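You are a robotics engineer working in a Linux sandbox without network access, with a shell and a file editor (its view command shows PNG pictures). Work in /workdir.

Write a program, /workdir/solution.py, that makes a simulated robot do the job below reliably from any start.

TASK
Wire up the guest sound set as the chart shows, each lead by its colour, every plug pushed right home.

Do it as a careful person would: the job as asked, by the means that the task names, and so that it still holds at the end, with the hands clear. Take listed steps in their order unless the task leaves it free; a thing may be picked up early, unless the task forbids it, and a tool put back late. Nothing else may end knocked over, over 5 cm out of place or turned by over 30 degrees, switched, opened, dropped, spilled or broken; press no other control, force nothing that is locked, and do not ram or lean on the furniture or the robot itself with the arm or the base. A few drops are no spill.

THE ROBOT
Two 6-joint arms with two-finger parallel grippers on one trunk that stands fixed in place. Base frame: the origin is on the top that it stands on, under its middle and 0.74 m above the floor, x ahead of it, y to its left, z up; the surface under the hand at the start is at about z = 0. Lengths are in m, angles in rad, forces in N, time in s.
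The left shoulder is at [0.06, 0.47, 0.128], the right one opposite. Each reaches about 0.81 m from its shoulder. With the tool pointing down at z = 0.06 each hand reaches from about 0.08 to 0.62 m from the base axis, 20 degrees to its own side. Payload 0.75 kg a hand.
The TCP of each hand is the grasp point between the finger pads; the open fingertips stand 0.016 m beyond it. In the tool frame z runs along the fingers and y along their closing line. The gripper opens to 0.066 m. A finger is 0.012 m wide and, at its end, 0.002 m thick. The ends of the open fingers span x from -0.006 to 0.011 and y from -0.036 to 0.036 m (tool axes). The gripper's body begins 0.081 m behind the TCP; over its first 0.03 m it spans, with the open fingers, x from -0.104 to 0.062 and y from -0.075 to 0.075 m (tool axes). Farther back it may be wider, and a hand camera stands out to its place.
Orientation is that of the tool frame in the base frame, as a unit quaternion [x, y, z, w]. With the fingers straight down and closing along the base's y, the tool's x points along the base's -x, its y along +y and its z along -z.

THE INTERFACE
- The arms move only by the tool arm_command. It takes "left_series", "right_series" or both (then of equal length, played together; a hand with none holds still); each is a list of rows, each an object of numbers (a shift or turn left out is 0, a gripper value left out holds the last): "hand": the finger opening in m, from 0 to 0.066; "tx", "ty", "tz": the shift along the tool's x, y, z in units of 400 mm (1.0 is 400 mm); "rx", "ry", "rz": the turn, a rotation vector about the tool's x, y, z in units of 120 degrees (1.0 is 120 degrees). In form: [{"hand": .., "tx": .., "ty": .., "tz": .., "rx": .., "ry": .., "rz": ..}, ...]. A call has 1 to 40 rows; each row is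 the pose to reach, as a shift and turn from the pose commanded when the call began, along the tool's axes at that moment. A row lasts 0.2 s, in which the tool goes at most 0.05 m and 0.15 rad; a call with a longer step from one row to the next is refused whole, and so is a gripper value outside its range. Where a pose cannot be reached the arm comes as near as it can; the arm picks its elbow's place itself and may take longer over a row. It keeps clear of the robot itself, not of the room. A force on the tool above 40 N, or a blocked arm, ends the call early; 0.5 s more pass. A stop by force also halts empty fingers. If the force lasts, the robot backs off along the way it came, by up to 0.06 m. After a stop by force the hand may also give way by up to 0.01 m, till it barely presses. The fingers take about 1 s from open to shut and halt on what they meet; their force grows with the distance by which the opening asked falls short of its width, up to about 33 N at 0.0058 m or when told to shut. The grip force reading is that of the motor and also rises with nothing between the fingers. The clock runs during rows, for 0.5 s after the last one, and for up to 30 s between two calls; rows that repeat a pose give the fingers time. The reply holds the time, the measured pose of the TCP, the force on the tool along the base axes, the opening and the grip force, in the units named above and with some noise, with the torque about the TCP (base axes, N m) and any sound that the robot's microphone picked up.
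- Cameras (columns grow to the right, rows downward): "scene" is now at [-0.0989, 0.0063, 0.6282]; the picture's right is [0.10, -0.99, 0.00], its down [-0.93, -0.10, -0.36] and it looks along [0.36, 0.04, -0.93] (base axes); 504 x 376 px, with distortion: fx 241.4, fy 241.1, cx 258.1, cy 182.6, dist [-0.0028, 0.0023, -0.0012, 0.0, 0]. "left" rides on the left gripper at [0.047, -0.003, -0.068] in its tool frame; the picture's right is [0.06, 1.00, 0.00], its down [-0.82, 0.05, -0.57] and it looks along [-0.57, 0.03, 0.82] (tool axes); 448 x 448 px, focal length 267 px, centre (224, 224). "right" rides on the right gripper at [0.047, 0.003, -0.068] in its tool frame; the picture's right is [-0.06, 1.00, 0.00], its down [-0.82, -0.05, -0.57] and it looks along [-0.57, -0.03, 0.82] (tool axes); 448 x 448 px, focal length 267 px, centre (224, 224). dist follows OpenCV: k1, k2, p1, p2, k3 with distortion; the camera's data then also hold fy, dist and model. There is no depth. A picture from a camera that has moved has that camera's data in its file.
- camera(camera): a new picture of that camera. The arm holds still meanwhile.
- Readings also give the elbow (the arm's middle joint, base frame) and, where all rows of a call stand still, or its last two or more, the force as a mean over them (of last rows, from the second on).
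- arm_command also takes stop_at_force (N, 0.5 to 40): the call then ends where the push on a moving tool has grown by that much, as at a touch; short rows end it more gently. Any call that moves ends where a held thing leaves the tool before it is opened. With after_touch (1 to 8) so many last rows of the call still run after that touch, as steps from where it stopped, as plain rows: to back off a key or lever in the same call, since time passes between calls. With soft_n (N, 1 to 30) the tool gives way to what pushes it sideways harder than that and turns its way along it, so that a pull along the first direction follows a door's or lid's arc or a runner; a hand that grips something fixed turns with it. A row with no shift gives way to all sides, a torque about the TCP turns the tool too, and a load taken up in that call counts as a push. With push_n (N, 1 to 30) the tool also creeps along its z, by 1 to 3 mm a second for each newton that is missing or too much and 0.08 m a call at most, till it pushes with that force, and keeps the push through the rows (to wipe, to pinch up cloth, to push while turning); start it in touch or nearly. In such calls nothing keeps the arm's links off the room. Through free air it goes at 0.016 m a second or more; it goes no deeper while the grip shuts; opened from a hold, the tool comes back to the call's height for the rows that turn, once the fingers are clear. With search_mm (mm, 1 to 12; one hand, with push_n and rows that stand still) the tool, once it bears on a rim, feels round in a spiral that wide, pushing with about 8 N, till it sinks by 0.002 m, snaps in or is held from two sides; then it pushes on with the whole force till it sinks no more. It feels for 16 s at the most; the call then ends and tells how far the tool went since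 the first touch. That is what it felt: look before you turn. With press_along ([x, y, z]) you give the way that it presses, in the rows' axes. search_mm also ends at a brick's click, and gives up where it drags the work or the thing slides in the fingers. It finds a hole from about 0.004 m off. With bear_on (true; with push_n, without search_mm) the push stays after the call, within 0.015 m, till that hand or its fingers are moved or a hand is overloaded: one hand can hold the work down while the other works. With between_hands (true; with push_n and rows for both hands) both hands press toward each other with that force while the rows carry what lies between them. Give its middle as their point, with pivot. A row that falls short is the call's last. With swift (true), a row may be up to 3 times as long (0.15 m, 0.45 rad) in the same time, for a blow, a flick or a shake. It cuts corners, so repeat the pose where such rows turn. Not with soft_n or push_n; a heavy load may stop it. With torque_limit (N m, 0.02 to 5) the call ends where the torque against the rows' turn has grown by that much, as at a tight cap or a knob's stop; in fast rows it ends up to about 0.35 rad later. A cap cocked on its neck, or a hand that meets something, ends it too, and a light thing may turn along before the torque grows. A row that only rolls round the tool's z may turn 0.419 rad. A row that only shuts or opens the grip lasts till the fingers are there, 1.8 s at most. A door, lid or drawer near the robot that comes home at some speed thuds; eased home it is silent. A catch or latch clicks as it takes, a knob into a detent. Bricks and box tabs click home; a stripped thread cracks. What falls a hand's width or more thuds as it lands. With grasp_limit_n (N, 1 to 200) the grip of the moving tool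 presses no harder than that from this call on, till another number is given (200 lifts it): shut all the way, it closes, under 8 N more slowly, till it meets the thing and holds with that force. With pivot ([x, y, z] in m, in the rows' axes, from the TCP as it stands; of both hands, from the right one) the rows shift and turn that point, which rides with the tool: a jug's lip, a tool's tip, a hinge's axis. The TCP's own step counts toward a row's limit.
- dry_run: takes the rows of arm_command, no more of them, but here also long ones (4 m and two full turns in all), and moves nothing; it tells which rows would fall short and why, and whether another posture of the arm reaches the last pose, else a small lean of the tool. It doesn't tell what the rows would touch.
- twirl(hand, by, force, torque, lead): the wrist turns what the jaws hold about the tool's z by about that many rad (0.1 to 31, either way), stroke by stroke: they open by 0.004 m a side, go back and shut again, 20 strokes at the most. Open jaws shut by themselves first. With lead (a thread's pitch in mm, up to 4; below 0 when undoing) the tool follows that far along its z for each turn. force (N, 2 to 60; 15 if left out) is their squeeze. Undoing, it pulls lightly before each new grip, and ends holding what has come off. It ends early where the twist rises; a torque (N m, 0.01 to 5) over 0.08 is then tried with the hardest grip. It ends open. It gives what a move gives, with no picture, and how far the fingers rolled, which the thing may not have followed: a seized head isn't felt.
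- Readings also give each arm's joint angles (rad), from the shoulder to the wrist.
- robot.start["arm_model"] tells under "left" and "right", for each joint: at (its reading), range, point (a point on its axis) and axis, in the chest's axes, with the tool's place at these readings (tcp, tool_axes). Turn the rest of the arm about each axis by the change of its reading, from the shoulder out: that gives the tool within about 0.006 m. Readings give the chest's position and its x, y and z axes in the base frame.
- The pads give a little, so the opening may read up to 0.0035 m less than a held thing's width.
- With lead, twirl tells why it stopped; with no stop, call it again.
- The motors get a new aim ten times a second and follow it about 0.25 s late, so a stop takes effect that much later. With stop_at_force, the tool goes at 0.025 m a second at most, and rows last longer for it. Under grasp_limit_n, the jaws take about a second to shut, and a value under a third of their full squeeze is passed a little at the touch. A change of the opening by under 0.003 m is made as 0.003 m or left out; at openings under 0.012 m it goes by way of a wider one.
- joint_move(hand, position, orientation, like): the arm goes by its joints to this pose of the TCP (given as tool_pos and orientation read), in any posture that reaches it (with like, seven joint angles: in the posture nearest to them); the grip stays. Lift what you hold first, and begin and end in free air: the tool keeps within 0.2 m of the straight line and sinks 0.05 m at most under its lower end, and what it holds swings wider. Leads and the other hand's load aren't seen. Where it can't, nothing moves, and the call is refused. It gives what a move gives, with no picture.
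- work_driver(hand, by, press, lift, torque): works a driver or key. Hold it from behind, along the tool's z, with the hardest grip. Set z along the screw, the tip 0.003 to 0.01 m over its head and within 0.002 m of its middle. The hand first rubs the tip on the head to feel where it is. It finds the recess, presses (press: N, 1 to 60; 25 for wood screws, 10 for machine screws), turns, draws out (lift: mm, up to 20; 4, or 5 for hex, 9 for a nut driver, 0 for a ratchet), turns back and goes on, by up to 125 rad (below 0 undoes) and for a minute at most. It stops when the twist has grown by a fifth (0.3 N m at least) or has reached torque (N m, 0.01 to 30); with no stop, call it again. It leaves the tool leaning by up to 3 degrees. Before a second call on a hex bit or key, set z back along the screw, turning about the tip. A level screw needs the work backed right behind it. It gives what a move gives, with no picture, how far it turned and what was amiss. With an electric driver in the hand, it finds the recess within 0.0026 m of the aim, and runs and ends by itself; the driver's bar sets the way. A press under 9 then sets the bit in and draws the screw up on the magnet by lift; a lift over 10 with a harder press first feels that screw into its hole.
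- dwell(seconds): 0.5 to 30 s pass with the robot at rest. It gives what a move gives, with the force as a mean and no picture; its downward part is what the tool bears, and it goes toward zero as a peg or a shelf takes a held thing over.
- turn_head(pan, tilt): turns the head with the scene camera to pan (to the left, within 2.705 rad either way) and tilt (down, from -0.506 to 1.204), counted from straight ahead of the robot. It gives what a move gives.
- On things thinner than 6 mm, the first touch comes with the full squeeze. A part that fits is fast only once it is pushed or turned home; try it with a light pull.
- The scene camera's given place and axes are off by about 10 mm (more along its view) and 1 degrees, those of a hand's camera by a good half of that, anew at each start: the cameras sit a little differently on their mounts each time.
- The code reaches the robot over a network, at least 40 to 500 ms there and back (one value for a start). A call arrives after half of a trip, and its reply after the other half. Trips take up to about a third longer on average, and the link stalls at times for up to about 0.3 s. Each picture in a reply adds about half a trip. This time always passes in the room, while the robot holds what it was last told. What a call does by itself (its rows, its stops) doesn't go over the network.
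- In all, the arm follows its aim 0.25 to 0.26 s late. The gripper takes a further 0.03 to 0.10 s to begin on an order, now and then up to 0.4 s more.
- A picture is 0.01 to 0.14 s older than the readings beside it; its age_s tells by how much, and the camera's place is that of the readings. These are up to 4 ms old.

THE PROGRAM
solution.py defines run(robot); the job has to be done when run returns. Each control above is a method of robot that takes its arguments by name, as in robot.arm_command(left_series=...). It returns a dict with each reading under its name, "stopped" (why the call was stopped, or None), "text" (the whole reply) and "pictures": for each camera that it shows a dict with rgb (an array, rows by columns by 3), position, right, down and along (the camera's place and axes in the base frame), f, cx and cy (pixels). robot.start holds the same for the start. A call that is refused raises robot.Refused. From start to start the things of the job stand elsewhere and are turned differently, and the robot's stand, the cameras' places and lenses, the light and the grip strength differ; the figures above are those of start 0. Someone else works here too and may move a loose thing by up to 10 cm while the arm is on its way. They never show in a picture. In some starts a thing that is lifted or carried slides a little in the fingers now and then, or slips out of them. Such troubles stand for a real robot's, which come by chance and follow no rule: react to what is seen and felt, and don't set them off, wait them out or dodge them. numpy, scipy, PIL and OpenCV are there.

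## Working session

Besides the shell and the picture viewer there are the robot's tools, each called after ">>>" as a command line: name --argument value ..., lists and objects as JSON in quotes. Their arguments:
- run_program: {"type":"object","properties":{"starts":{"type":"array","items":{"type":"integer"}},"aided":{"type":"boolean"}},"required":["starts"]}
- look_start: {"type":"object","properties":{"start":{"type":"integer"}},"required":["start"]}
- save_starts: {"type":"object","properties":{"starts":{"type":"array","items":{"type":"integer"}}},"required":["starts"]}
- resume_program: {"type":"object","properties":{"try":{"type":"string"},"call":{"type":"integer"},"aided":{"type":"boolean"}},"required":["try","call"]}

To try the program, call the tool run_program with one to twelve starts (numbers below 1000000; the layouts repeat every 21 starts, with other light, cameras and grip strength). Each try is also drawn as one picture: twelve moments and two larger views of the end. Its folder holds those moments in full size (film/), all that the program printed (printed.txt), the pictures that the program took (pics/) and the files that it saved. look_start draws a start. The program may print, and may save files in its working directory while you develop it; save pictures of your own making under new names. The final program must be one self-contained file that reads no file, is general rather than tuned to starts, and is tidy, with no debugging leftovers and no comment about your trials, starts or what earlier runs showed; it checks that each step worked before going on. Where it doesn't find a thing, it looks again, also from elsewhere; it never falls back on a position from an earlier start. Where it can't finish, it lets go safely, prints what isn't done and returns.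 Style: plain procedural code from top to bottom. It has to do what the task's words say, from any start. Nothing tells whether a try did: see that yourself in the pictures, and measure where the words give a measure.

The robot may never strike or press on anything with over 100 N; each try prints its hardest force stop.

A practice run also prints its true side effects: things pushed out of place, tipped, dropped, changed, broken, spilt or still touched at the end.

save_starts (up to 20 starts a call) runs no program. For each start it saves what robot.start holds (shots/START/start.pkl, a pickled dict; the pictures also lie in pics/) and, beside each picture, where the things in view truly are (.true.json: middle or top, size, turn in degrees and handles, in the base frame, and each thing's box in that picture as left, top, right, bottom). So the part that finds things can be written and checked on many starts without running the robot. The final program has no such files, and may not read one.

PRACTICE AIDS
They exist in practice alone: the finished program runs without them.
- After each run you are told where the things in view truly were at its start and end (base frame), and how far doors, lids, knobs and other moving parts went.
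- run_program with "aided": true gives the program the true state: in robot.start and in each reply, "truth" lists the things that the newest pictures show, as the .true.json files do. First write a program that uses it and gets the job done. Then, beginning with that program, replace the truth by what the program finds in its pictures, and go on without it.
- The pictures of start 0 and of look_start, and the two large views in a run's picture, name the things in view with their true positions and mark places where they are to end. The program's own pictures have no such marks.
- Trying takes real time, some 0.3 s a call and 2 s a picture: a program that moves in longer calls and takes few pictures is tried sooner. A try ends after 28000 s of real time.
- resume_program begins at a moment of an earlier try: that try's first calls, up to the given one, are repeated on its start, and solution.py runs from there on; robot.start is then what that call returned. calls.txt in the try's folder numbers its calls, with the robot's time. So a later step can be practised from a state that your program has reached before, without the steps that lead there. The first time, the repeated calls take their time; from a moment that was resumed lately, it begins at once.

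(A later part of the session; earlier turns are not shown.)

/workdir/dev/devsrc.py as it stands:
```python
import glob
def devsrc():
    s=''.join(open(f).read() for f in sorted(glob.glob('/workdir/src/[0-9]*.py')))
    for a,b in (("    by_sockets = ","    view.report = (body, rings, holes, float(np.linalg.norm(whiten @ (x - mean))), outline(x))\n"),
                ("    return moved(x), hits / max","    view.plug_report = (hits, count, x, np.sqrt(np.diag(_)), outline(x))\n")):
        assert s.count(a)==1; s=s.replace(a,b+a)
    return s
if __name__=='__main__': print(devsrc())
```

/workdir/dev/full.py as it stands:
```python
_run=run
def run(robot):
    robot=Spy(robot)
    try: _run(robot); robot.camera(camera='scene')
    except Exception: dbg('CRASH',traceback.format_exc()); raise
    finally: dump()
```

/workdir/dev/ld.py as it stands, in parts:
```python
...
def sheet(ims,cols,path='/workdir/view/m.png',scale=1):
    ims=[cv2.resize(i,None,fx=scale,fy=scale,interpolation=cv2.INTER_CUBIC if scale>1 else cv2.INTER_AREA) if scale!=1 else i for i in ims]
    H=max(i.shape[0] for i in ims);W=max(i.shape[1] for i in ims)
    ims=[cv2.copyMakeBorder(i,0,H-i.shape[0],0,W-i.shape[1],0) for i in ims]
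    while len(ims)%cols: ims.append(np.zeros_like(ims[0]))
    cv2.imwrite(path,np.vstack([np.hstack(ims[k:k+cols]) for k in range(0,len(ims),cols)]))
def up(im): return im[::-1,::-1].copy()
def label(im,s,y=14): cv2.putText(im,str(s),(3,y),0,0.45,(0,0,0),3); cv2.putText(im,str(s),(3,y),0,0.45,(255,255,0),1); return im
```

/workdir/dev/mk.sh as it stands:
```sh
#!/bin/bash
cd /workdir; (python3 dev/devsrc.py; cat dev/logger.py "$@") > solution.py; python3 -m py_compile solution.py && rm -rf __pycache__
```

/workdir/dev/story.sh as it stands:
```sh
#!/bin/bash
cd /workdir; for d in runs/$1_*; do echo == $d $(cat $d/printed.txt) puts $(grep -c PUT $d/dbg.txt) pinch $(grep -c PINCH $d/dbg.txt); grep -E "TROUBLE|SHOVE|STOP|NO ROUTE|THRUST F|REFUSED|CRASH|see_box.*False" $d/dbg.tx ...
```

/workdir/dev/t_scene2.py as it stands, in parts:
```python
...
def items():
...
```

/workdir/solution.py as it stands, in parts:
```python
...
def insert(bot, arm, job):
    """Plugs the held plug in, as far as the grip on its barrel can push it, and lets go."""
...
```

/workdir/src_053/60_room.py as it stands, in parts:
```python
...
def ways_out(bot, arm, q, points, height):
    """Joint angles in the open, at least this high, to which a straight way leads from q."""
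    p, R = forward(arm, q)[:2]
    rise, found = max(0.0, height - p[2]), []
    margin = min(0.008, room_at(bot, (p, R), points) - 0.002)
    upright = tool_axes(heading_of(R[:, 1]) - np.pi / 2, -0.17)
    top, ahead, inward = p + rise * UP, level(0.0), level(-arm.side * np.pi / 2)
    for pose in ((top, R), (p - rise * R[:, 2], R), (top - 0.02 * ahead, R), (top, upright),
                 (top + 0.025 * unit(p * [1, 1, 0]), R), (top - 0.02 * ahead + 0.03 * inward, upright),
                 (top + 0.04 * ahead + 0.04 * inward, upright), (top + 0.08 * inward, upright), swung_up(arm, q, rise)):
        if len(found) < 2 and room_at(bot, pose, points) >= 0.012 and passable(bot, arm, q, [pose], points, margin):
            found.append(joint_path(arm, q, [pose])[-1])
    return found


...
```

View /workdir/view/m.png

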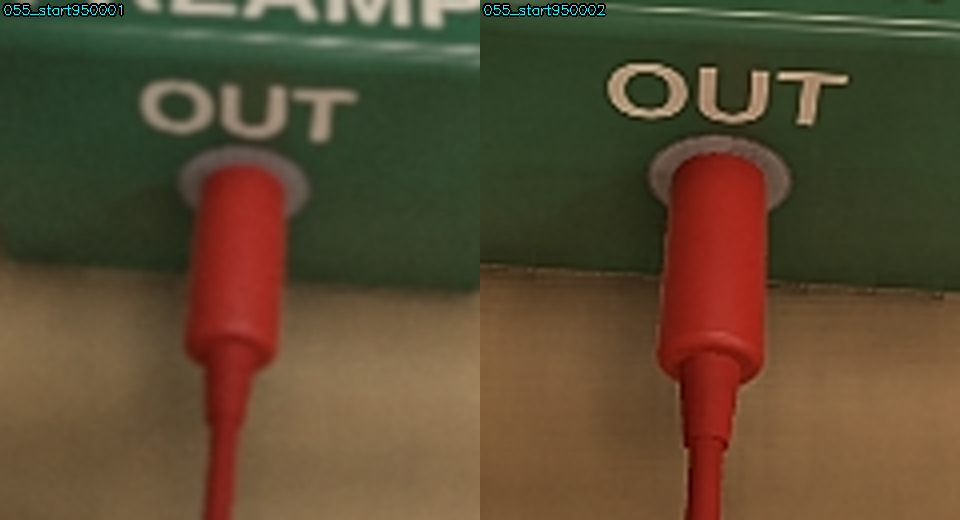

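```bash
cd /workdir; sed -i 's/found.append(joint_path(arm, q, \[pose\])\[-1\])/found.append(joint_path(arm, q, [pose], 0.015)[-1])/' src/60_room.py; grep -n "found.append(joint_path" src/60_room.py; cat src/[0-9]*.py > solution.py; python3 -m py_compile solution.py; python3 dev/lint.py; rm -rf __pycache__; cp solution.py final_056.py; rm -f final_055.py; grep -nE "open\(|pickle|truth|dbg|print\(|import " solution.py; grep -nE "#" solution.py | cut -c1-150 | head -40
```

```text
87:            found.append(joint_path(arm, q, [pose], 0.015)[-1])
unused top ['run']
attrs never read {None}
joint_path default never used step
lines 1607 longest 129 over130 0
3:from itertools import cycle, islice, product
4:from types import SimpleNamespace
6:import cv2
7:import numpy as np
8:from scipy.spatial.transform import Rotation
1604:        print("Not done: nothing is wired, since %s." % bot.trouble)
1607:            print("Not done: the %s plug is not home in the %s's %s socket." % (job.colour, job.box.name, job.label))
19:# Where a hand looks for plugs: so far before the interface, so far to its own side, and its heading in degrees.
27:# A box's frame: the middle of its front's lower edge, x into the box. Sockets are (label, y, kind).
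38:# Where the chart draws the sockets, if its green panel is at -1 and its orange one at 1.
41:# A plug's frame: the middle of its barrel's front, x along the pin. Sizes across are half sizes.
42:# home: how far the barrel may seem to stand off its box when the plug is right in.
50:# hue: the way from the table's colour in (log red/green, log blue/green); tint: weights that bring the colour out;
51:# ink: the angle of that way, from the paper's colour, for its line on the chart.
64:# ---------------------------------------------------------------- arms
298:# ---------------------------------------------------------------- pictures
480:# ---------------------------------------------------------------- the hand's camera and fingers
522:# ---------------------------------------------------------------- where the hands and the boxes are
523:# One filter holds each joint's offset from its reading and each box's x, y and heading.
624:# ---------------------------------------------------------------- plugs and cords in pictures
759:# ---------------------------------------------------------------- the head's camera
816:# ---------------------------------------------------------------- the chart
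872:# ---------------------------------------------------------------- keeping clear
1003:# ---------------------------------------------------------------- the boxes
1101:# ---------------------------------------------------------------- taking a plug
1379:# ---------------------------------------------------------------- plugging in
1537:# ---------------------------------------------------------------- the job
1559:            # The arm on the socket's own side can push harder.
1588:    # The rounds go on till one finds every plug home without having pushed anything.
```

>>> run_program --starts '[960005,960006,960007,960008,960009,960010,960011,960012,960013,960014,960015,960016]'

```text
start 960005: the program ran to its end; ended at 865 s after 479 calls; force stops 0; side effects: none; picture: runs/056_start960005/film.png
truly, at the start (base frame, m): yellow lead middle [0.103, 0.204, 0.003]; yellow plug middle [0.1, 0.06, 0.006], turned -173.0 degrees; yellow plug middle [0.141, 0.065, 0.006], turned -173.0 degrees; red lead middle [0.26, 0.219, 0.003]; red plug middle [0.214, 0.074, 0.007], turned 171.0 degrees; red plug middle [0.255, 0.067, 0.007], turned 171.0 degrees; blue lead middle [0.235, -0.183, 0.004]; blue plug middle [0.2, -0.038, 0.007], turned 11.0 degrees; blue plug middle [0.242, -0.03, 0.007], turned 11.0 degrees; purple lead middle [0.191, -0.238, 0.003]; purple plug middle [0.11, -0.122, 0.006], turned 27.0 degrees; purple plug middle [0.147, -0.103, 0.006], turned 27.0 degrees; mic preamp middle [0.358, 0.196, 0.037], turned -88.0 degrees; audio interface middle [0.346, 0.008, 0.039], turned -96.0 degrees; headphone amp middle [0.373, -0.182, 0.037], turned -86.0 degrees; jingle player middle [0.38, 0.337, 0.032], turned -90.0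 degrees
truly, at the end (base frame, m): yellow lead middle [0.189, 0.211, 0.012]; yellow plug middle [0.318, 0.097, 0.03], turned -90.0 degrees; yellow plug middle [0.318, 0.337, 0.03], turned -90.0 degrees; red lead middle [0.19, 0.142, 0.014]; red plug middle [0.326, 0.042, 0.03], turned -90.0 degrees; red plug middle [0.325, 0.196, 0.03], turned -90.0 degrees; blue lead middle [0.182, -0.095, 0.012]; blue plug middle [0.326, -0.018, 0.03], turned -90.0 degrees; blue plug middle [0.326, -0.181, 0.03], turned -90.0 degrees; purple lead middle [0.189, -0.194, 0.013]; purple plug middle [0.315, -0.073, 0.03], turned -90.0 degrees; purple plug middle [0.315, -0.312, 0.03], turned -90.0 degrees; jingle player middle [0.381, 0.337, 0.032], turned -90.0 degrees; field recorder middle [0.381, -0.312, 0.031], turned -90.0 degrees; mic preamp middle [0.38, 0.196, 0.037], turned -90.0 degrees; headphone amp middle [0.381, -0.181, 0.037], turned -90.0 degrees

start 960006: the program ran to its end; ended at 678 s after 555 calls; force stops 0; side effects: none; picture: runs/056_start960006/film.png
truly, at the start (base frame, m): yellow lead middle [0.129, 0.25, 0.003]; yellow plug middle [0.134, 0.106, 0.006], turned -170.0 degrees; yellow plug middle [0.175, 0.113, 0.006], turned -170.0 degrees; red lead middle [0.231, 0.188, 0.003]; red plug middle [0.248, 0.038, 0.007], turned -166.0 degrees; red plug middle [0.288, 0.048, 0.007], turned -165.0 degrees; blue lead middle [0.218, -0.299, 0.003]; blue plug middle [0.23, -0.148, 0.007], turned -13.0 degrees; blue plug middle [0.272, -0.157, 0.007], turned -13.0 degrees; purple lead middle [0.107, -0.198, 0.003]; purple plug middle [0.096, -0.057, 0.006], turned -4.0 degrees; purple plug middle [0.138, -0.061, 0.006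], turned -4.0 degrees; mic preamp middle [0.322, 0.21, 0.037], turned -88.0 degrees; headphone amp middle [0.359, -0.178, 0.037], turned -99.0 degrees; audio interface middle [0.379, 0.015, 0.039], turned -90.0 degrees; wiring chart middle [0.546, -0.016, 0.139], turned -90.0 degrees
truly, at the end (base frame, m): yellow lead middle [0.189, 0.218, 0.012]; yellow plug middle [0.318, 0.099, 0.03], turned -90.0 degrees; yellow plug middle [0.317, 0.336, 0.03], turned -90.0 degrees; red lead middle [0.181, 0.125, 0.013]; red plug middle [0.326, 0.044, 0.03], turned -90.0 degrees; red plug middle [0.326, 0.207, 0.03], turned -90.0 degrees; blue lead middle [0.192, -0.12, 0.014]; blue plug middle [0.326, -0.016, 0.03], turned -90.0 degrees; blue plug middle [0.326, -0.18, 0.03], turned -90.0 degrees; purple lead middle [0.192, -0.191, 0.013]; purple plug middle [0.316, -0.071, 0.03], turned -90.0 degrees; purple plug middle [0.316, -0.325, 0.03], turned -90.0 degrees; jingle player middle [0.38, 0.335, 0.032], turned -90.0 degrees; field recorder middle [0.381, -0.325, 0.031], turned -90.0 degrees; mic preamp middle [0.381, 0.207, 0.037], turned -90.0 degrees; headphone amp middle [0.381, -0.18, 0.037], turned -90.0 degrees

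start 960007: the program ran to its end; ended at 671 s after 476 calls; force stops 0; side effects: none; picture: runs/056_start960007/film.png
truly, at the start (base frame, m): yellow lead middle [0.152, 0.25, 0.005]; yellow plug middle [0.093, 0.123, 0.006], turned 168.0 degrees; yellow plug middle [0.134, 0.104, 0.006], turned 174.0 degrees; red lead middle [0.187, 0.213, 0.004]; red plug middle [0.225, 0.067, 0.007], turned -160.0 degrees; red plug middle [0.264, 0.082, 0.007], turned -155.0 degrees; blue lead middle [0.278, -0.223, 0.005]; blue plug middle [0.252, -0.078, 0.007], turned 10.0 degrees; blue plug middle [0.294, -0.07, 0.007], turned 10.0 degrees; purple lead middle [0.167, -0.169, 0.003]; purple plug middle [0.098, -0.046, 0.006], turned 21.0 degrees; purple plug middle [0.137, -0.031, 0.006], turned 21.0 degrees; mic preamp middle [0.368, 0.188, 0.037], turned -90.0 degrees; audio interface middle [0.379, 0.006, 0.039], turned -89.0 degrees; jingle player middle [0.354, 0.314, 0.032], turned -90.0 degrees; headphone amp middle [0.363, -0.184, 0.037], turned -98.0 degrees
truly, at the end (base frame, m): yellow lead middle [0.188, 0.204, 0.012]; yellow plug middle [0.318, 0.091, 0.03], turned -90.0 degrees; yellow plug middle [0.318, 0.314, 0.03], turned -90.0 degrees; red lead middle [0.181, 0.112, 0.013]; red plug middle [0.326, 0.036, 0.03], turned -90.0 degrees; red plug middle [0.326, 0.188, 0.03], turned -90.0 degrees; blue lead middle [0.19, -0.133, 0.017]; blue plug middle [0.326, -0.024, 0.03], turned -90.0 degrees; blue plug middle [0.326, -0.189, 0.03], turned -90.0 degrees; purple lead middle [0.189, -0.191, 0.012]; purple plug middle [0.315, -0.079, 0.03], turned -90.0 degrees; purple plug middle [0.315, -0.315, 0.03], turned -90.0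 degrees; jingle player middle [0.381, 0.314, 0.032], turned -90.0 degrees; field recorder middle [0.38, -0.315, 0.031], turned -90.0 degrees; mic preamp middle [0.381, 0.188, 0.037], turned -90.0 degrees; headphone amp middle [0.381, -0.189, 0.037], turned -90.0 degrees

start 960008: the program ran to its end; ended at 720 s after 519 calls; force stops 0; side effects: none; picture: runs/056_start960008/film.png
truly, at the start (base frame, m): yellow lead middle [0.159, 0.226, 0.003]; yellow plug middle [0.14, 0.083, 0.006], turned -179.0 degrees; yellow plug middle [0.182, 0.084, 0.006], turned -179.0 degrees; red lead middle [0.253, 0.255, 0.003]; red plug middle [0.22, 0.107, 0.007], turned 175.0 degrees; red plug middle [0.261, 0.103, 0.007], turned 175.0 degrees; blue lead middle [0.181, -0.188, 0.004]; blue plug middle [0.214, -0.041, 0.007], turned -15.0 degrees; blue plug middle [0.253, -0.054, 0.007], turned -21.0 degrees; purple lead middle [0.124, -0.131, 0.004]; purple plug middle [0.078, 0.003, 0.006], turned 11.0 degrees; purple plug middle [0.12, 0.01, 0.006], turned 7.0 degrees; headphone amp middle [0.344, -0.188, 0.037], turned -83.0 degrees; mic preamp middle [0.333, 0.211, 0.037], turned -79.0 degrees; audio interface middle [0.354, 0.015, 0.039], turned -85.0 degrees; jingle player middle [0.362, 0.342, 0.032], turned -85.0 degrees
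truly, at the end (base frame, m): yellow lead middle [0.19, 0.223, 0.012]; yellow plug middle [0.318, 0.101, 0.03], turned -90.0 degrees; yellow plug middle [0.318, 0.343, 0.03], turned -90.0 degrees; red lead middle [0.182, 0.13, 0.013]; red plug middle [0.326, 0.046, 0.03], turned -90.0 degrees; red plug middle [0.326, 0.214, 0.03], turned -90.0 degrees; blue lead middle [0.235, -0.153, 0.019]; blue plug middle [0.326, -0.187, 0.03], turned -90.0 degrees; blue plug middle [0.326, -0.014, 0.03], turned -89.0 degrees; purple lead middle [0.204, -0.195, 0.019]; purple plug middle [0.316, -0.069, 0.03], turned -90.0 degrees; purple plug middle [0.316, -0.323, 0.03], turned -90.0 degrees; jingle player middle [0.381, 0.343, 0.032], turned -90.0 degrees; field recorder middle [0.381, -0.323, 0.031], turned -90.0 degrees; mic preamp middle [0.381, 0.214, 0.037], turned -90.0 degrees; headphone amp middle [0.381, -0.187, 0.037], turned -90.0 degrees

start 960009: the program ran to its end; ended at 601 s after 462 calls; force stops 0; side effects: none; picture: runs/056_start960009/film.png
truly, at the start (base frame, m): yellow lead middle [0.128, 0.241, 0.003]; yellow plug middle [0.102, 0.1, 0.006], turned 178.0 degrees; yellow plug middle [0.143, 0.098, 0.006], turned 178.0 degrees; red lead middle [0.226, 0.307, 0.003]; red plug middle [0.216, 0.156, 0.007], turned -176.0 degrees; red plug middle [0.257, 0.159, 0.007], turned -176.0 degrees; blue lead middle [0.208, -0.204, 0.003]; blue plug middle [0.198, -0.05, 0.007], turned -14.0 degrees; blue plug middle [0.239, -0.06, 0.007], turned -14.0 degrees; purple lead middle [0.077, -0.259, 0.003]; purple plug middle [0.128, -0.128, 0.006], turned -30.0 degrees; purple plug middle [0.165, -0.149, 0.006], turned -30.0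 degrees; mic preamp middle [0.363, 0.205, 0.037], turned -91.0 degrees; audio interface middle [0.361, 0.018, 0.039], turned -86.0 degrees; jingle player middle [0.326, 0.331, 0.032], turned -97.0 degrees; headphone amp middle [0.346, -0.191, 0.037], turned -92.0 degrees
truly, at the end (base frame, m): yellow lead middle [0.188, 0.211, 0.012]; yellow plug middle [0.318, 0.103, 0.03], turned -90.0 degrees; yellow plug middle [0.318, 0.33, 0.03], turned -90.0 degrees; red lead middle [0.19, 0.149, 0.014]; red plug middle [0.326, 0.048, 0.03], turned -90.0 degrees; red plug middle [0.326, 0.204, 0.03], turned -90.0 degrees; blue lead middle [0.183, -0.11, 0.013]; blue plug middle [0.326, -0.012, 0.03], turned -90.0 degrees; blue plug middle [0.326, -0.192, 0.03], turned -90.0 degrees; purple lead middle [0.193, -0.197, 0.013]; purple plug middle [0.315, -0.067, 0.03], turned -90.0 degrees; purple plug middle [0.315, -0.325, 0.03], turned -90.0 degrees; field recorder middle [0.381, -0.325, 0.031], turned -90.0 degrees; jingle player middle [0.381, 0.33, 0.032], turned -90.0 degrees; mic preamp middle [0.381, 0.204, 0.037], turned -90.0 degrees; headphone amp middle [0.381, -0.192, 0.037], turned -90.0 degrees

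start 960010: the program ran to its end; ended at 897 s after 532 calls; force stops 1, the hardest at 46 N; side effects: none; picture: runs/056_start960010/film.png
truly, at the start (base frame, m): yellow lead middle [0.124, 0.243, 0.003]; yellow plug middle [0.127, 0.099, 0.006], turned -170.0 degrees; yellow plug middle [0.168, 0.106, 0.006], turned -170.0 degrees; red lead middle [0.228, 0.233, 0.003]; red plug middle [0.214, 0.082, 0.007], turned -177.0 degrees; red plug middle [0.256, 0.084, 0.007], turned -177.0 degrees; blue lead middle [0.2, -0.196, 0.004]; blue plug middle [0.167, -0.042, 0.007], turned 7.0 degrees; blue plug middle [0.21, -0.051, 0.007], turned 5.0 degrees; purple lead middle [0.253, -0.315, 0.003]; purple plug middle [0.237, -0.177, 0.006], turned -8.0 degrees; purple plug middle [0.278, -0.175, 0.006], turned 0.0 degrees; headphone amp middle [0.37, -0.18, 0.037], turned -86.0 degrees; mic preamp middle [0.38, 0.205, 0.037], turned -90.0 degrees; audio interface middle [0.343, 0.01, 0.039], turned -86.0 degrees; jingle player middle [0.359, 0.339, 0.032], turned -83.0 degrees
truly, at the end (base frame, m): yellow lead middle [0.191, 0.218, 0.013]; yellow plug middle [0.318, 0.094, 0.03], turned -90.0 degrees; yellow plug middle [0.318, 0.34, 0.03], turned -90.0 degrees; red lead middle [0.181, 0.121, 0.013]; red plug middle [0.326, 0.039, 0.03], turned -90.0 degrees; red plug middle [0.326, 0.205, 0.03], turned -90.0 degrees; blue lead middle [0.181, -0.101, 0.013]; blue plug middle [0.326, -0.021, 0.03], turned -90.0 degrees; blue plug middle [0.326, -0.18, 0.03], turned -90.0 degrees; purple lead middle [0.192, -0.204, 0.013]; purple plug middle [0.316, -0.076, 0.03], turned -90.0 degrees; purple plug middle [0.315, -0.33, 0.03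], turned -90.0 degrees; jingle player middle [0.381, 0.34, 0.032], turned -90.0 degrees; field recorder middle [0.381, -0.33, 0.031], turned -90.0 degrees; mic preamp middle [0.381, 0.205, 0.037], turned -90.0 degrees; headphone amp middle [0.381, -0.18, 0.037], turned -90.0 degrees

start 960011: the program ran to its end; ended at 641 s after 445 calls; force stops 0; side effects: none; picture: runs/056_start960011/film.png
truly, at the start (base frame, m): yellow lead middle [0.079, 0.2, 0.003]; yellow plug middle [0.112, 0.06, 0.006], turned -158.0 degrees; yellow plug middle [0.151, 0.075, 0.006], turned -158.0 degrees; red lead middle [0.265, 0.301, 0.003]; red plug middle [0.215, 0.158, 0.007], turned 169.0 degrees; red plug middle [0.256, 0.15, 0.007], turned 169.0 degrees; blue lead middle [0.255, -0.215, 0.003]; blue plug middle [0.212, -0.074, 0.007], turned 16.0 degrees; blue plug middle [0.253, -0.062, 0.007], turned 16.0 degrees; purple lead middle [0.172, -0.218, 0.003]; purple plug middle [0.1, -0.097, 0.006], turned 22.0 degrees; purple plug middle [0.139, -0.081, 0.006], turned 22.0 degrees; headphone amp middle [0.375, -0.186, 0.037], turned -92.0 degrees; mic preamp middle [0.368, 0.206, 0.037], turned -94.0 degrees; audio interface middle [0.352, 0.011, 0.039], turned -85.0 degrees; wiring chart middle [0.543, 0.03, 0.139], turned -90.0 degrees
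truly, at the end (base frame, m): yellow lead middle [0.189, 0.217, 0.014]; yellow plug middle [0.318, 0.097, 0.03], turned -90.0 degrees; yellow plug middle [0.318, 0.335, 0.03], turned -90.0 degrees; red lead middle [0.182, 0.127, 0.012]; red plug middle [0.326, 0.042, 0.03], turned -90.0 degrees; red plug middle [0.326, 0.205, 0.03], turned -90.0 degrees; blue lead middle [0.182, -0.095, 0.013]; blue plug middle [0.326, -0.019, 0.03], turned -90.0 degrees; blue plug middle [0.326, -0.187, 0.03], turned -90.0 degrees; purple lead middle [0.19, -0.196, 0.013]; purple plug middle [0.315, -0.074, 0.03], turned -90.0 degrees; purple plug middle [0.316, -0.315, 0.03], turned -90.0 degrees; jingle player middle [0.381, 0.335, 0.032], turned -90.0 degrees; field recorder middle [0.381, -0.316, 0.031], turned -90.0 degrees; mic preamp middle [0.381, 0.205, 0.037], turned -90.0 degrees; headphone amp middle [0.381, -0.187, 0.037], turned -90.0 degrees

start 960012: the program ran to its end; ended at 882 s after 508 calls; force stops 0; side effects: none; picture: runs/056_start960012/film.png
truly, at the start (base frame, m): yellow lead middle [0.212, 0.251, 0.003]; yellow plug middle [0.116, 0.142, 0.006], turned 150.0 degrees; yellow plug middle [0.152, 0.122, 0.006], turned 150.0 degrees; red lead middle [0.26, 0.212, 0.004]; red plug middle [0.208, 0.07, 0.007], turned 163.0 degrees; red plug middle [0.249, 0.06, 0.007], turned 169.0 degrees; blue lead middle [0.191, -0.174, 0.005]; blue plug middle [0.203, -0.022, 0.007], turned -11.0 degrees; blue plug middle [0.244, -0.032, 0.007], turned -11.0 degrees; purple lead middle [0.178, -0.191, 0.004]; purple plug middle [0.103, -0.07, 0.006], turned 21.0 degrees; purple plug middle [0.142, -0.056, 0.006], turned 24.0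 degrees; mic preamp middle [0.369, 0.197, 0.037], turned -100.0 degrees; audio interface middle [0.339, 0.008, 0.039], turned -89.0 degrees; headphone amp middle [0.347, -0.183, 0.037], turned -97.0 degrees; wiring chart middle [0.547, 0.0, 0.139], turned -89.0 degrees
truly, at the end (base frame, m): yellow lead middle [0.204, 0.204, 0.021]; yellow plug middle [0.318, 0.092, 0.03], turned -90.0 degrees; yellow plug middle [0.318, 0.354, 0.03], turned -89.0 degrees; red lead middle [0.212, 0.154, 0.015]; red plug middle [0.326, 0.037, 0.03], turned 90.0 degrees; red plug middle [0.326, 0.192, 0.03], turned 90.0 degrees; blue lead middle [0.194, -0.145, 0.013]; blue plug middle [0.326, -0.023, 0.03], turned -90.0 degrees; blue plug middle [0.326, -0.184, 0.03], turned -90.0 degrees; purple lead middle [0.19, -0.19, 0.014]; purple plug middle [0.315, -0.078, 0.03], turned -90.0 degrees; purple plug middle [0.315, -0.313, 0.03], turned -90.0 degrees; jingle player middle [0.381, 0.354, 0.032], turned -90.0 degrees; field recorder middle [0.381, -0.313, 0.031], turned -90.0 degrees; headphone amp middle [0.381, -0.184, 0.037], turned -90.0 degrees; mic preamp middle [0.381, 0.192, 0.037], turned -90.0 degrees

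start 960013: the program ran to its end; ended at 651 s after 450 calls; force stops 0; side effects: none; picture: runs/056_start960013/film.png
truly, at the start (base frame, m): yellow lead middle [0.19, 0.209, 0.004]; yellow plug middle [0.102, 0.095, 0.006], turned 150.0 degrees; yellow plug middle [0.138, 0.075, 0.006], turned 152.0 degrees; red lead middle [0.253, 0.261, 0.004]; red plug middle [0.232, 0.115, 0.007], turned 175.0 degrees; red plug middle [0.27, 0.107, 0.007], turned -180.0 degrees; blue lead middle [0.211, -0.218, 0.003]; blue plug middle [0.21, -0.066, 0.007], turned -7.0 degrees; blue plug middle [0.252, -0.072, 0.007], turned -7.0 degrees; purple lead middle [0.14, -0.178, 0.003]; purple plug middle [0.095, -0.044, 0.006], turned 10.0 degrees; purple plug middle [0.136, -0.037, 0.006], turned 10.0 degrees; mic preamp middle [0.358, 0.21, 0.037], turned -97.0 degrees; headphone amp middle [0.376, -0.173, 0.037], turned -89.0 degrees; audio interface middle [0.355, 0.018, 0.039], turned -84.0 degrees; field recorder middle [0.368, -0.296, 0.031], turned -99.0 degrees
truly, at the end (base frame, m): yellow lead middle [0.225, 0.239, 0.027]; yellow plug middle [0.318, 0.106, 0.03], turned -91.0 degrees; yellow plug middle [0.318, 0.336, 0.03], turned -90.0 degrees; red lead middle [0.236, 0.192, 0.022]; red plug middle [0.326, 0.051, 0.03], turned -90.0 degrees; red plug middle [0.326, 0.208, 0.03], turned -90.0 degrees; blue lead middle [0.19, -0.112, 0.014]; blue plug middle [0.326, -0.01, 0.03], turned -90.0 degrees; blue plug middle [0.326, -0.173, 0.03], turned -90.0 degrees; purple lead middle [0.189, -0.176, 0.012]; purple plug middle [0.315, -0.065, 0.03], turned -90.0 degrees; purple plug middle [0.315, -0.3, 0.03], turned -90.0 degrees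; jingle player middle [0.381, 0.336, 0.032], turned -90.0 degrees; field recorder middle [0.381, -0.3, 0.031], turned -90.0 degrees; mic preamp middle [0.381, 0.208, 0.037], turned -90.0 degrees; headphone amp middle [0.381, -0.173, 0.037], turned -90.0 degrees

start 960014: the program ran to its end; ended at 601 s after 470 calls; force stops 0; side effects: none; picture: runs/056_start960014/film.png
truly, at the start (base frame, m): yellow lead middle [0.23, 0.246, 0.003]; yellow plug middle [0.144, 0.127, 0.006], turned 151.0 degrees; yellow plug middle [0.179, 0.114, 0.006], turned 149.0 degrees; red lead middle [0.262, 0.192, 0.004]; red plug middle [0.234, 0.04, 0.007], turned 179.0 degrees; red plug middle [0.276, 0.043, 0.007], turned 174.0 degrees; blue lead middle [0.261, -0.298, 0.003]; blue plug middle [0.226, -0.156, 0.007], turned 15.0 degrees; blue plug middle [0.267, -0.145, 0.007], turned 15.0 degrees; purple lead middle [0.082, -0.225, 0.003]; purple plug middle [0.126, -0.09, 0.006], turned -26.0 degrees; purple plug middle [0.163, -0.109, 0.006], turned -26.0 degrees; mic preamp middle [0.359, 0.201, 0.037], turned -78.0 degrees; headphone amp middle [0.374, -0.179, 0.037], turned -90.0 degrees; audio interface middle [0.38, 0.01, 0.039], turned -90.0 degrees; wiring chart middle [0.539, 0.0, 0.139], turned -90.0 degrees
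truly, at the end (base frame, m): yellow lead middle [0.266, 0.238, 0.018]; yellow plug middle [0.318, 0.095, 0.03], turned -91.0 degrees; yellow plug middle [0.318, 0.333, 0.03], turned -90.0 degrees; red lead middle [0.249, 0.172, 0.014]; red plug middle [0.326, 0.04, 0.03], turned -90.0 degrees; red plug middle [0.325, 0.205, 0.03], turned -90.0 degrees; blue lead middle [0.182, -0.092, 0.013]; blue plug middle [0.326, -0.02, 0.03], turned -90.0 degrees; blue plug middle [0.326, -0.18, 0.03], turned -90.0 degrees; purple lead middle [0.194, -0.211, 0.012]; purple plug middle [0.315, -0.075, 0.03], turned -89.0 degrees; purple plug middle [0.316, -0.344, 0.03], turned -90.0 degrees; field recorder middle [0.381, -0.344, 0.031], turned -90.0 degrees; jingle player middle [0.381, 0.334, 0.032], turned -90.0 degrees; mic preamp middle [0.38, 0.205, 0.037], turned -90.0 degrees; headphone amp middle [0.381, -0.181, 0.037], turned -90.0 degrees

start 960015: the program ran to its end; ended at 676 s after 456 calls; force stops 0; side effects: none; picture: runs/056_start960015/film.png
truly, at the start (base frame, m): yellow lead middle [0.189, 0.186, 0.003]; yellow plug middle [0.116, 0.069, 0.006], turned 144.0 degrees; yellow plug middle [0.149, 0.044, 0.006], turned 144.0 degrees; red lead middle [0.261, 0.361, 0.003]; red plug middle [0.237, 0.211, 0.007], turned 179.0 degrees; red plug middle [0.279, 0.21, 0.007], turned 179.0 degrees; blue lead middle [0.237, -0.149, 0.003]; blue plug middle [0.227, 0.002, 0.007], turned -4.0 degrees; blue plug middle [0.269, -0.001, 0.007], turned -4.0 degrees; purple lead middle [0.085, -0.179, 0.003]; purple plug middle [0.132, -0.046, 0.006], turned -28.0 degrees; purple plug middle [0.169, -0.066, 0.006], turned -28.0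 degrees; jingle player middle [0.366, 0.423, 0.032], turned -87.0 degrees; mic preamp middle [0.358, 0.292, 0.037], turned -83.0 degrees; field recorder middle [0.366, -0.235, 0.031], turned -98.0 degrees; audio interface middle [0.359, 0.101, 0.039], turned -92.0 degrees
truly, at the end (base frame, m): yellow lead middle [0.19, 0.298, 0.014]; yellow plug middle [0.318, 0.187, 0.03], turned -90.0 degrees; yellow plug middle [0.318, 0.424, 0.03], turned -90.0 degrees; red lead middle [0.182, 0.217, 0.012]; red plug middle [0.326, 0.132, 0.03], turned -90.0 degrees; red plug middle [0.326, 0.294, 0.03], turned -90.0 degrees; blue lead middle [0.181, -0.009, 0.013]; blue plug middle [0.326, 0.071, 0.03], turned -90.0 degrees; blue plug middle [0.326, -0.092, 0.03], turned -90.0 degrees; purple lead middle [0.192, -0.112, 0.012]; purple plug middle [0.315, 0.016, 0.03], turned -90.0 degrees; purple plug middle [0.315, -0.239, 0.03], turned -90.0 degrees; jingle player middle [0.381, 0.424, 0.032], turned -90.0 degrees; mic preamp middle [0.381, 0.294, 0.037], turned -90.0 degrees; field recorder middle [0.381, -0.239, 0.031], turned -90.0 degrees; audio interface middle [0.381, 0.101, 0.039], turned -90.0 degrees

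start 960016: the program ran to its end; ended at 626 s after 463 calls; force stops 0; side effects: none; picture: runs/056_start960016/film.png
truly, at the start (base frame, m): yellow lead middle [0.225, 0.295, 0.003]; yellow plug middle [0.145, 0.176, 0.006], turned 155.0 degrees; yellow plug middle [0.183, 0.158, 0.006], turned 155.0 degrees; red lead middle [0.288, 0.298, 0.035]; red plug middle [0.233, 0.164, 0.007], turned 171.0 degrees; red plug middle [0.275, 0.158, 0.007], turned 171.0 degrees; blue lead middle [0.17, -0.26, 0.003]; blue plug middle [0.238, -0.124, 0.007], turned -35.0 degrees; blue plug middle [0.273, -0.148, 0.007], turned -35.0 degrees; purple lead middle [0.084, -0.223, 0.003]; purple plug middle [0.103, -0.083, 0.006], turned -16.0 degrees; purple plug middle [0.143, -0.094, 0.006], turned -16.0 degrees; headphone amp middle [0.368, -0.179, 0.037], turned -91.0 degrees; mic preamp middle [0.367, 0.203, 0.037], turned -95.0 degrees; audio interface middle [0.38, 0.01, 0.039], turned -90.0 degrees; wiring chart middle [0.542, 0.01, 0.139], turned -90.0 degrees
truly, at the end (base frame, m): yellow lead middle [0.189, 0.214, 0.015]; yellow plug middle [0.318, 0.095, 0.03], turned -90.0 degrees; yellow plug middle [0.318, 0.334, 0.03], turned -89.0 degrees; red lead middle [0.208, 0.18, 0.017]; red plug middle [0.326, 0.04, 0.03], turned -90.0 degrees; red plug middle [0.326, 0.202, 0.03], turned -90.0 degrees; blue lead middle [0.19, -0.122, 0.014]; blue plug middle [0.326, -0.02, 0.03], turned -90.0 degrees; blue plug middle [0.326, -0.179, 0.03], turned -90.0 degrees; purple lead middle [0.19, -0.188, 0.012]; purple plug middle [0.315, -0.075, 0.03], turned -90.0 degrees; purple plug middle [0.316, -0.315, 0.03], turned -90.0 degrees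; field recorder middle [0.381, -0.315, 0.031], turned -90.0 degrees; jingle player middle [0.381, 0.335, 0.032], turned -90.0 degrees; mic preamp middle [0.381, 0.202, 0.037], turned -90.0 degrees; headphone amp middle [0.381, -0.179, 0.037], turned -90.0 degrees
```

```bash
cd /workdir; cat runs/056_*/printed.txt; grep -vE "s (arm_command|camera|turn_head)$" runs/056_start960010/calls.txt | head; ls runs/056_start960010/film; ls runs/056_start960010/pics | wc -l; dev/mk.sh dev/full.py
```

```text
00_0s.png
01_35s.png
02_70s.png
03_108s.png
04_144s.png
05_208s.png
06_321s.png
07_438s.png
08_575s.png
09_672s.png
10_787s.png
11_897s.png
266
```

View /workdir/runs/056_start960010/film.png

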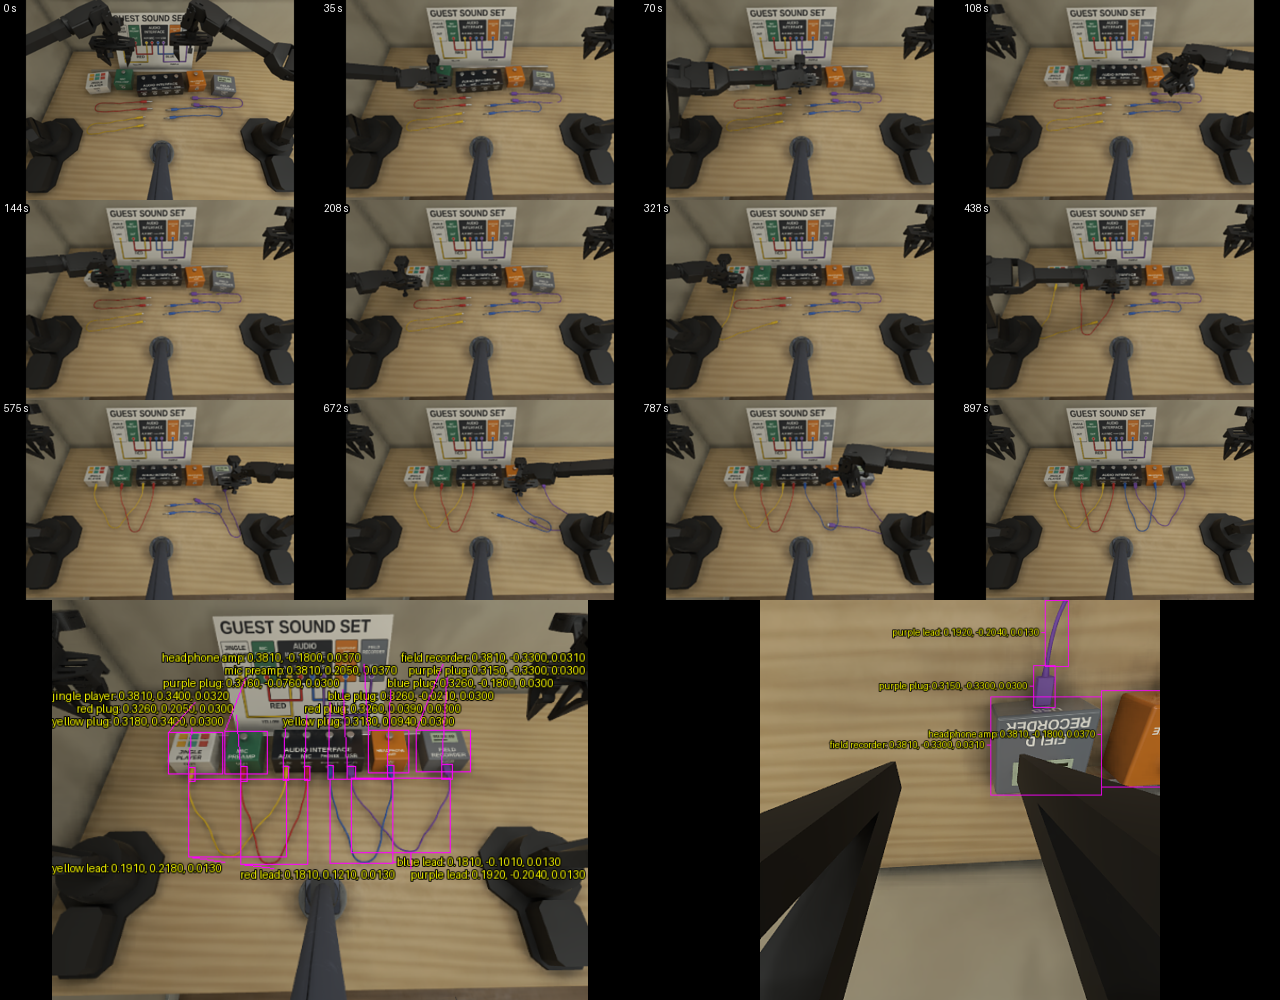

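>>> run_program --starts '[960010,960006,960012]'

```text
start 960010: the program ran to its end; ended at 796 s after 466 calls; force stops 0; side effects: none; picture: runs/057_start960010/film.png
truly, at the start (base frame, m): yellow lead middle [0.124, 0.243, 0.003]; yellow plug middle [0.127, 0.099, 0.006], turned -170.0 degrees; yellow plug middle [0.168, 0.106, 0.006], turned -170.0 degrees; red lead middle [0.228, 0.233, 0.003]; red plug middle [0.214, 0.082, 0.007], turned -177.0 degrees; red plug middle [0.256, 0.084, 0.007], turned -177.0 degrees; blue lead middle [0.2, -0.196, 0.004]; blue plug middle [0.167, -0.042, 0.007], turned 7.0 degrees; blue plug middle [0.21, -0.051, 0.007], turned 5.0 degrees; purple lead middle [0.253, -0.315, 0.003]; purple plug middle [0.237, -0.177, 0.006], turned -8.0 degrees; purple plug middle [0.278, -0.175, 0.006], turned 0.0 degrees; headphone amp middle [0.37, -0.18, 0.037], turned -86.0 degrees; mic preamp middle [0.38, 0.205, 0.037], turned -90.0 degrees; audio interface middle [0.343, 0.01, 0.039], turned -86.0 degrees; jingle player middle [0.359, 0.339, 0.032], turned -83.0 degrees
truly, at the end (base frame, m): yellow lead middle [0.191, 0.216, 0.012]; yellow plug middle [0.318, 0.09, 0.03], turned -90.0 degrees; yellow plug middle [0.317, 0.34, 0.03], turned -90.0 degrees; red lead middle [0.182, 0.119, 0.013]; red plug middle [0.326, 0.035, 0.03], turned -90.0 degrees; red plug middle [0.326, 0.205, 0.03], turned -90.0 degrees; blue lead middle [0.181, -0.103, 0.013]; blue plug middle [0.326, -0.025, 0.03], turned -90.0 degrees; blue plug middle [0.326, -0.18, 0.03], turned -90.0 degrees; purple lead middle [0.191, -0.206, 0.012]; purple plug middle [0.315, -0.08, 0.029], turned -90.0 degrees; purple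 plug middle [0.315, -0.33, 0.03], turned -90.0 degrees; jingle player middle [0.38, 0.34, 0.032], turned -90.0 degrees; field recorder middle [0.381, -0.33, 0.031], turned -90.0 degrees; mic preamp middle [0.381, 0.205, 0.037], turned -90.0 degrees; headphone amp middle [0.381, -0.18, 0.037], turned -90.0 degrees

start 960006: the program ran to its end; ended at 626 s after 512 calls; force stops 0; side effects: none; picture: runs/057_start960006/film.png
truly, at the start (base frame, m): yellow lead middle [0.129, 0.25, 0.003]; yellow plug middle [0.134, 0.106, 0.006], turned -170.0 degrees; yellow plug middle [0.175, 0.113, 0.006], turned -170.0 degrees; red lead middle [0.231, 0.188, 0.003]; red plug middle [0.248, 0.038, 0.007], turned -166.0 degrees; red plug middle [0.288, 0.048, 0.007], turned -165.0 degrees; blue lead middle [0.218, -0.299, 0.003]; blue plug middle [0.23, -0.148, 0.007], turned -13.0 degrees; blue plug middle [0.272, -0.157, 0.007], turned -13.0 degrees; purple lead middle [0.107, -0.198, 0.003]; purple plug middle [0.096, -0.057, 0.006], turned -4.0 degrees; purple plug middle [0.138, -0.061, 0.006], turned -4.0 degrees; mic preamp middle [0.322, 0.21, 0.037], turned -88.0 degrees; headphone amp middle [0.359, -0.178, 0.037], turned -99.0 degrees; audio interface middle [0.379, 0.015, 0.039], turned -90.0 degrees; wiring chart middle [0.546, -0.016, 0.139], turned -90.0 degrees
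truly, at the end (base frame, m): yellow lead middle [0.189, 0.217, 0.012]; yellow plug middle [0.318, 0.099, 0.03], turned -90.0 degrees; yellow plug middle [0.317, 0.335, 0.03], turned -90.0 degrees; red lead middle [0.181, 0.125, 0.013]; red plug middle [0.326, 0.044, 0.03], turned -90.0 degrees; red plug middle [0.326, 0.207, 0.03], turned -90.0 degrees; blue lead middle [0.191, -0.12, 0.014]; blue plug middle [0.326, -0.016, 0.03], turned -90.0 degrees; blue plug middle [0.326, -0.18, 0.03], turned -90.0 degrees; purple lead middle [0.192, -0.191, 0.013]; purple plug middle [0.315, -0.071, 0.031], turned -89.0 degrees; purple plug middle [0.315, -0.325, 0.03], turned -91.0 degrees; field recorder middle [0.381, -0.326, 0.031], turned -90.0 degrees; jingle player middle [0.38, 0.335, 0.032], turned -90.0 degrees; mic preamp middle [0.381, 0.207, 0.037], turned -90.0 degrees; headphone amp middle [0.381, -0.18, 0.037], turned -90.0 degrees

start 960012: the program ran to its end; ended at 760 s after 452 calls; force stops 0; side effects: none; picture: runs/057_start960012/film.png
truly, at the start (base frame, m): yellow lead middle [0.212, 0.251, 0.003]; yellow plug middle [0.116, 0.142, 0.006], turned 150.0 degrees; yellow plug middle [0.152, 0.122, 0.006], turned 150.0 degrees; red lead middle [0.26, 0.212, 0.004]; red plug middle [0.208, 0.07, 0.007], turned 163.0 degrees; red plug middle [0.249, 0.06, 0.007], turned 169.0 degrees; blue lead middle [0.191, -0.174, 0.005]; blue plug middle [0.203, -0.022, 0.007], turned -11.0 degrees; blue plug middle [0.244, -0.032, 0.007], turned -11.0 degrees; purple lead middle [0.178, -0.191, 0.004]; purple plug middle [0.103, -0.07, 0.006], turned 21.0 degrees; purple plug middle [0.142, -0.056, 0.006], turned 24.0 degrees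; mic preamp middle [0.369, 0.197, 0.037], turned -100.0 degrees; audio interface middle [0.339, 0.008, 0.039], turned -89.0 degrees; headphone amp middle [0.347, -0.183, 0.037], turned -97.0 degrees; wiring chart middle [0.547, 0.0, 0.139], turned -89.0 degrees
truly, at the end (base frame, m): yellow lead middle [0.255, 0.239, 0.015]; yellow plug middle [0.318, 0.092, 0.03], turned -91.0 degrees; yellow plug middle [0.318, 0.353, 0.03], turned -90.0 degrees; red lead middle [0.248, 0.165, 0.016]; red plug middle [0.326, 0.037, 0.03], turned -90.0 degrees; red plug middle [0.326, 0.192, 0.03], turned -90.0 degrees; blue lead middle [0.194, -0.145, 0.013]; blue plug middle [0.326, -0.023, 0.03], turned -90.0 degrees; blue plug middle [0.326, -0.184, 0.03], turned -90.0 degrees; purple lead middle [0.19, -0.19, 0.014]; purple plug middle [0.315, -0.078, 0.03], turned -90.0 degrees; purple plug middle [0.315, -0.313, 0.03], turned -90.0 degrees; jingle player middle [0.381, 0.353, 0.032], turned -90.0 degrees; field recorder middle [0.381, -0.313, 0.031], turned -90.0 degrees; headphone amp middle [0.381, -0.184, 0.037], turned -90.0 degrees; mic preamp middle [0.381, 0.192, 0.037], turned -90.0 degrees
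```

```bash
cd /workdir; cp final_056.py solution.py; dev/story.sh 057; for s in 960010 960006 960012; do diff <(cut -d' ' -f1,4 runs/056_start$s/calls.txt) <(cut -d' ' -f1,4 runs/057_start$s/calls.txt) | head -2; done
```

```text
== runs/057_start960006 puts 0 pinch 0
[314] see_box field recorder False ((24, 57), (0, 3), (0, 0)) 1.2 [ 325.3 -314.6   -3.2]
[316] SHOVE
[318] see_box field recorder False ((16, 20), (4, 4), (0, 0)) 2.0 [ 333.4 -325.3    1.6]
[331]   THRUST False
[377]   THRUST False
[378] see_box headphone amp False ((5, 13), (6, 6), (0, 0)) 1.5 [ 328.3 -176.1    1.3]
[429] STOP stopped in row 2 (right hand): the arm was blocked; the commanded pose is now the measured one
[430]   THRUST False
== runs/057_start960010 puts 1 pinch 0
== runs/057_start960012 puts 0 pinch 0
43,44c43,44
< 43 camera
108,117c108,117
< 108 camera
114c114
< 114 arm_command
```

```bash
cd /workdir; d=runs/056_start960010; awk '$1>=60 && $1<=125 {printf "%s:%s%s ", $1,$2,substr($4,1,1)}' $d/calls.txt; echo; ls $d/pics | grep png | awk -F_ '$1>=60 && $1<=130' | tr '\n' ' '; grep -n turn_head $d/calls.txt
```

```text
60:108.5c 61:112.1a 62:112.6c 63:115.8a 64:116.3c 65:120.1a 66:121.4a 67:123.0a 68:124.3a 69:125.8a 70:129.6a 71:131.1t 72:131.5c 73:135.3t 74:135.7c 75:139.6a 76:140.0c 77:144.1a 78:144.5c 79:147.9a 80:148.4c 81:152.7a 82:153.1c 83:156.6a 84:157.9a 85:159.3a 86:160.6a 87:161.9a 88:163.3a 89:165.1a 90:166.4a 91:169.1a 92:169.6c 93:173.5a 94:174.9a 95:176.2a 96:177.5a 97:178.9a 98:180.2a 99:181.5a 100:182.8a 101:184.2a 102:185.6a 103:187.4a 104:188.7a 105:191.5a 106:191.9c 107:196.7a 108:198.0a 109:199.4a 110:200.7a 111:202.0a 112:203.4a 113:204.7a 114:206.6a 115:208.0a 116:211.6a 117:212.0c 118:215.8a 119:219.3a 120:219.8c 121:223.4a 122:223.9c 123:226.9a 124:227.3c 125:231.0a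 
072_left.png 076_right.png 078_right.png 081_right.png 091_scene.png 093_scene.png 095_left.png 098_left.png 100_left.png 103_left.png 114_left.png 130_left.png 3:3 9.2 s turn_head
5:5 13.0 s turn_head
71:71 131.1 s turn_head
73:73 135.3 s turn_head
```

```bash
cd /workdir; cat > dev/r_read.py <<'E'
def run(robot):
    print({k:v for k,v in robot.start.items() if k in('time','stopped','heard','right_tool_pos','right_contact_force','right_orientation')})
E
cp dev/r_read.py solution.py; python3 - <<'E'
import sys; sys.path.insert(0,'/workdir/dev')
from ld import *
d='/workdir/runs/056_start960010/'
ims=[label(up(cv2.imread(d+'pics/%s.png'%n)),n) for n in('076_right','078_right','081_right')]
ims+=[label(cv2.resize(cv2.imread(d+'pics/091_scene.png')[60:230,150:400],None,fx=1.79,fy=1.79),'091')]
f=cv2.imread(d+'film/03_108s.png'); ims.append(cv2.resize(f,None,fx=448/f.shape[1],fy=448/f.shape[1]))
sheet(ims,3)
E
```

```text
(no output)
```

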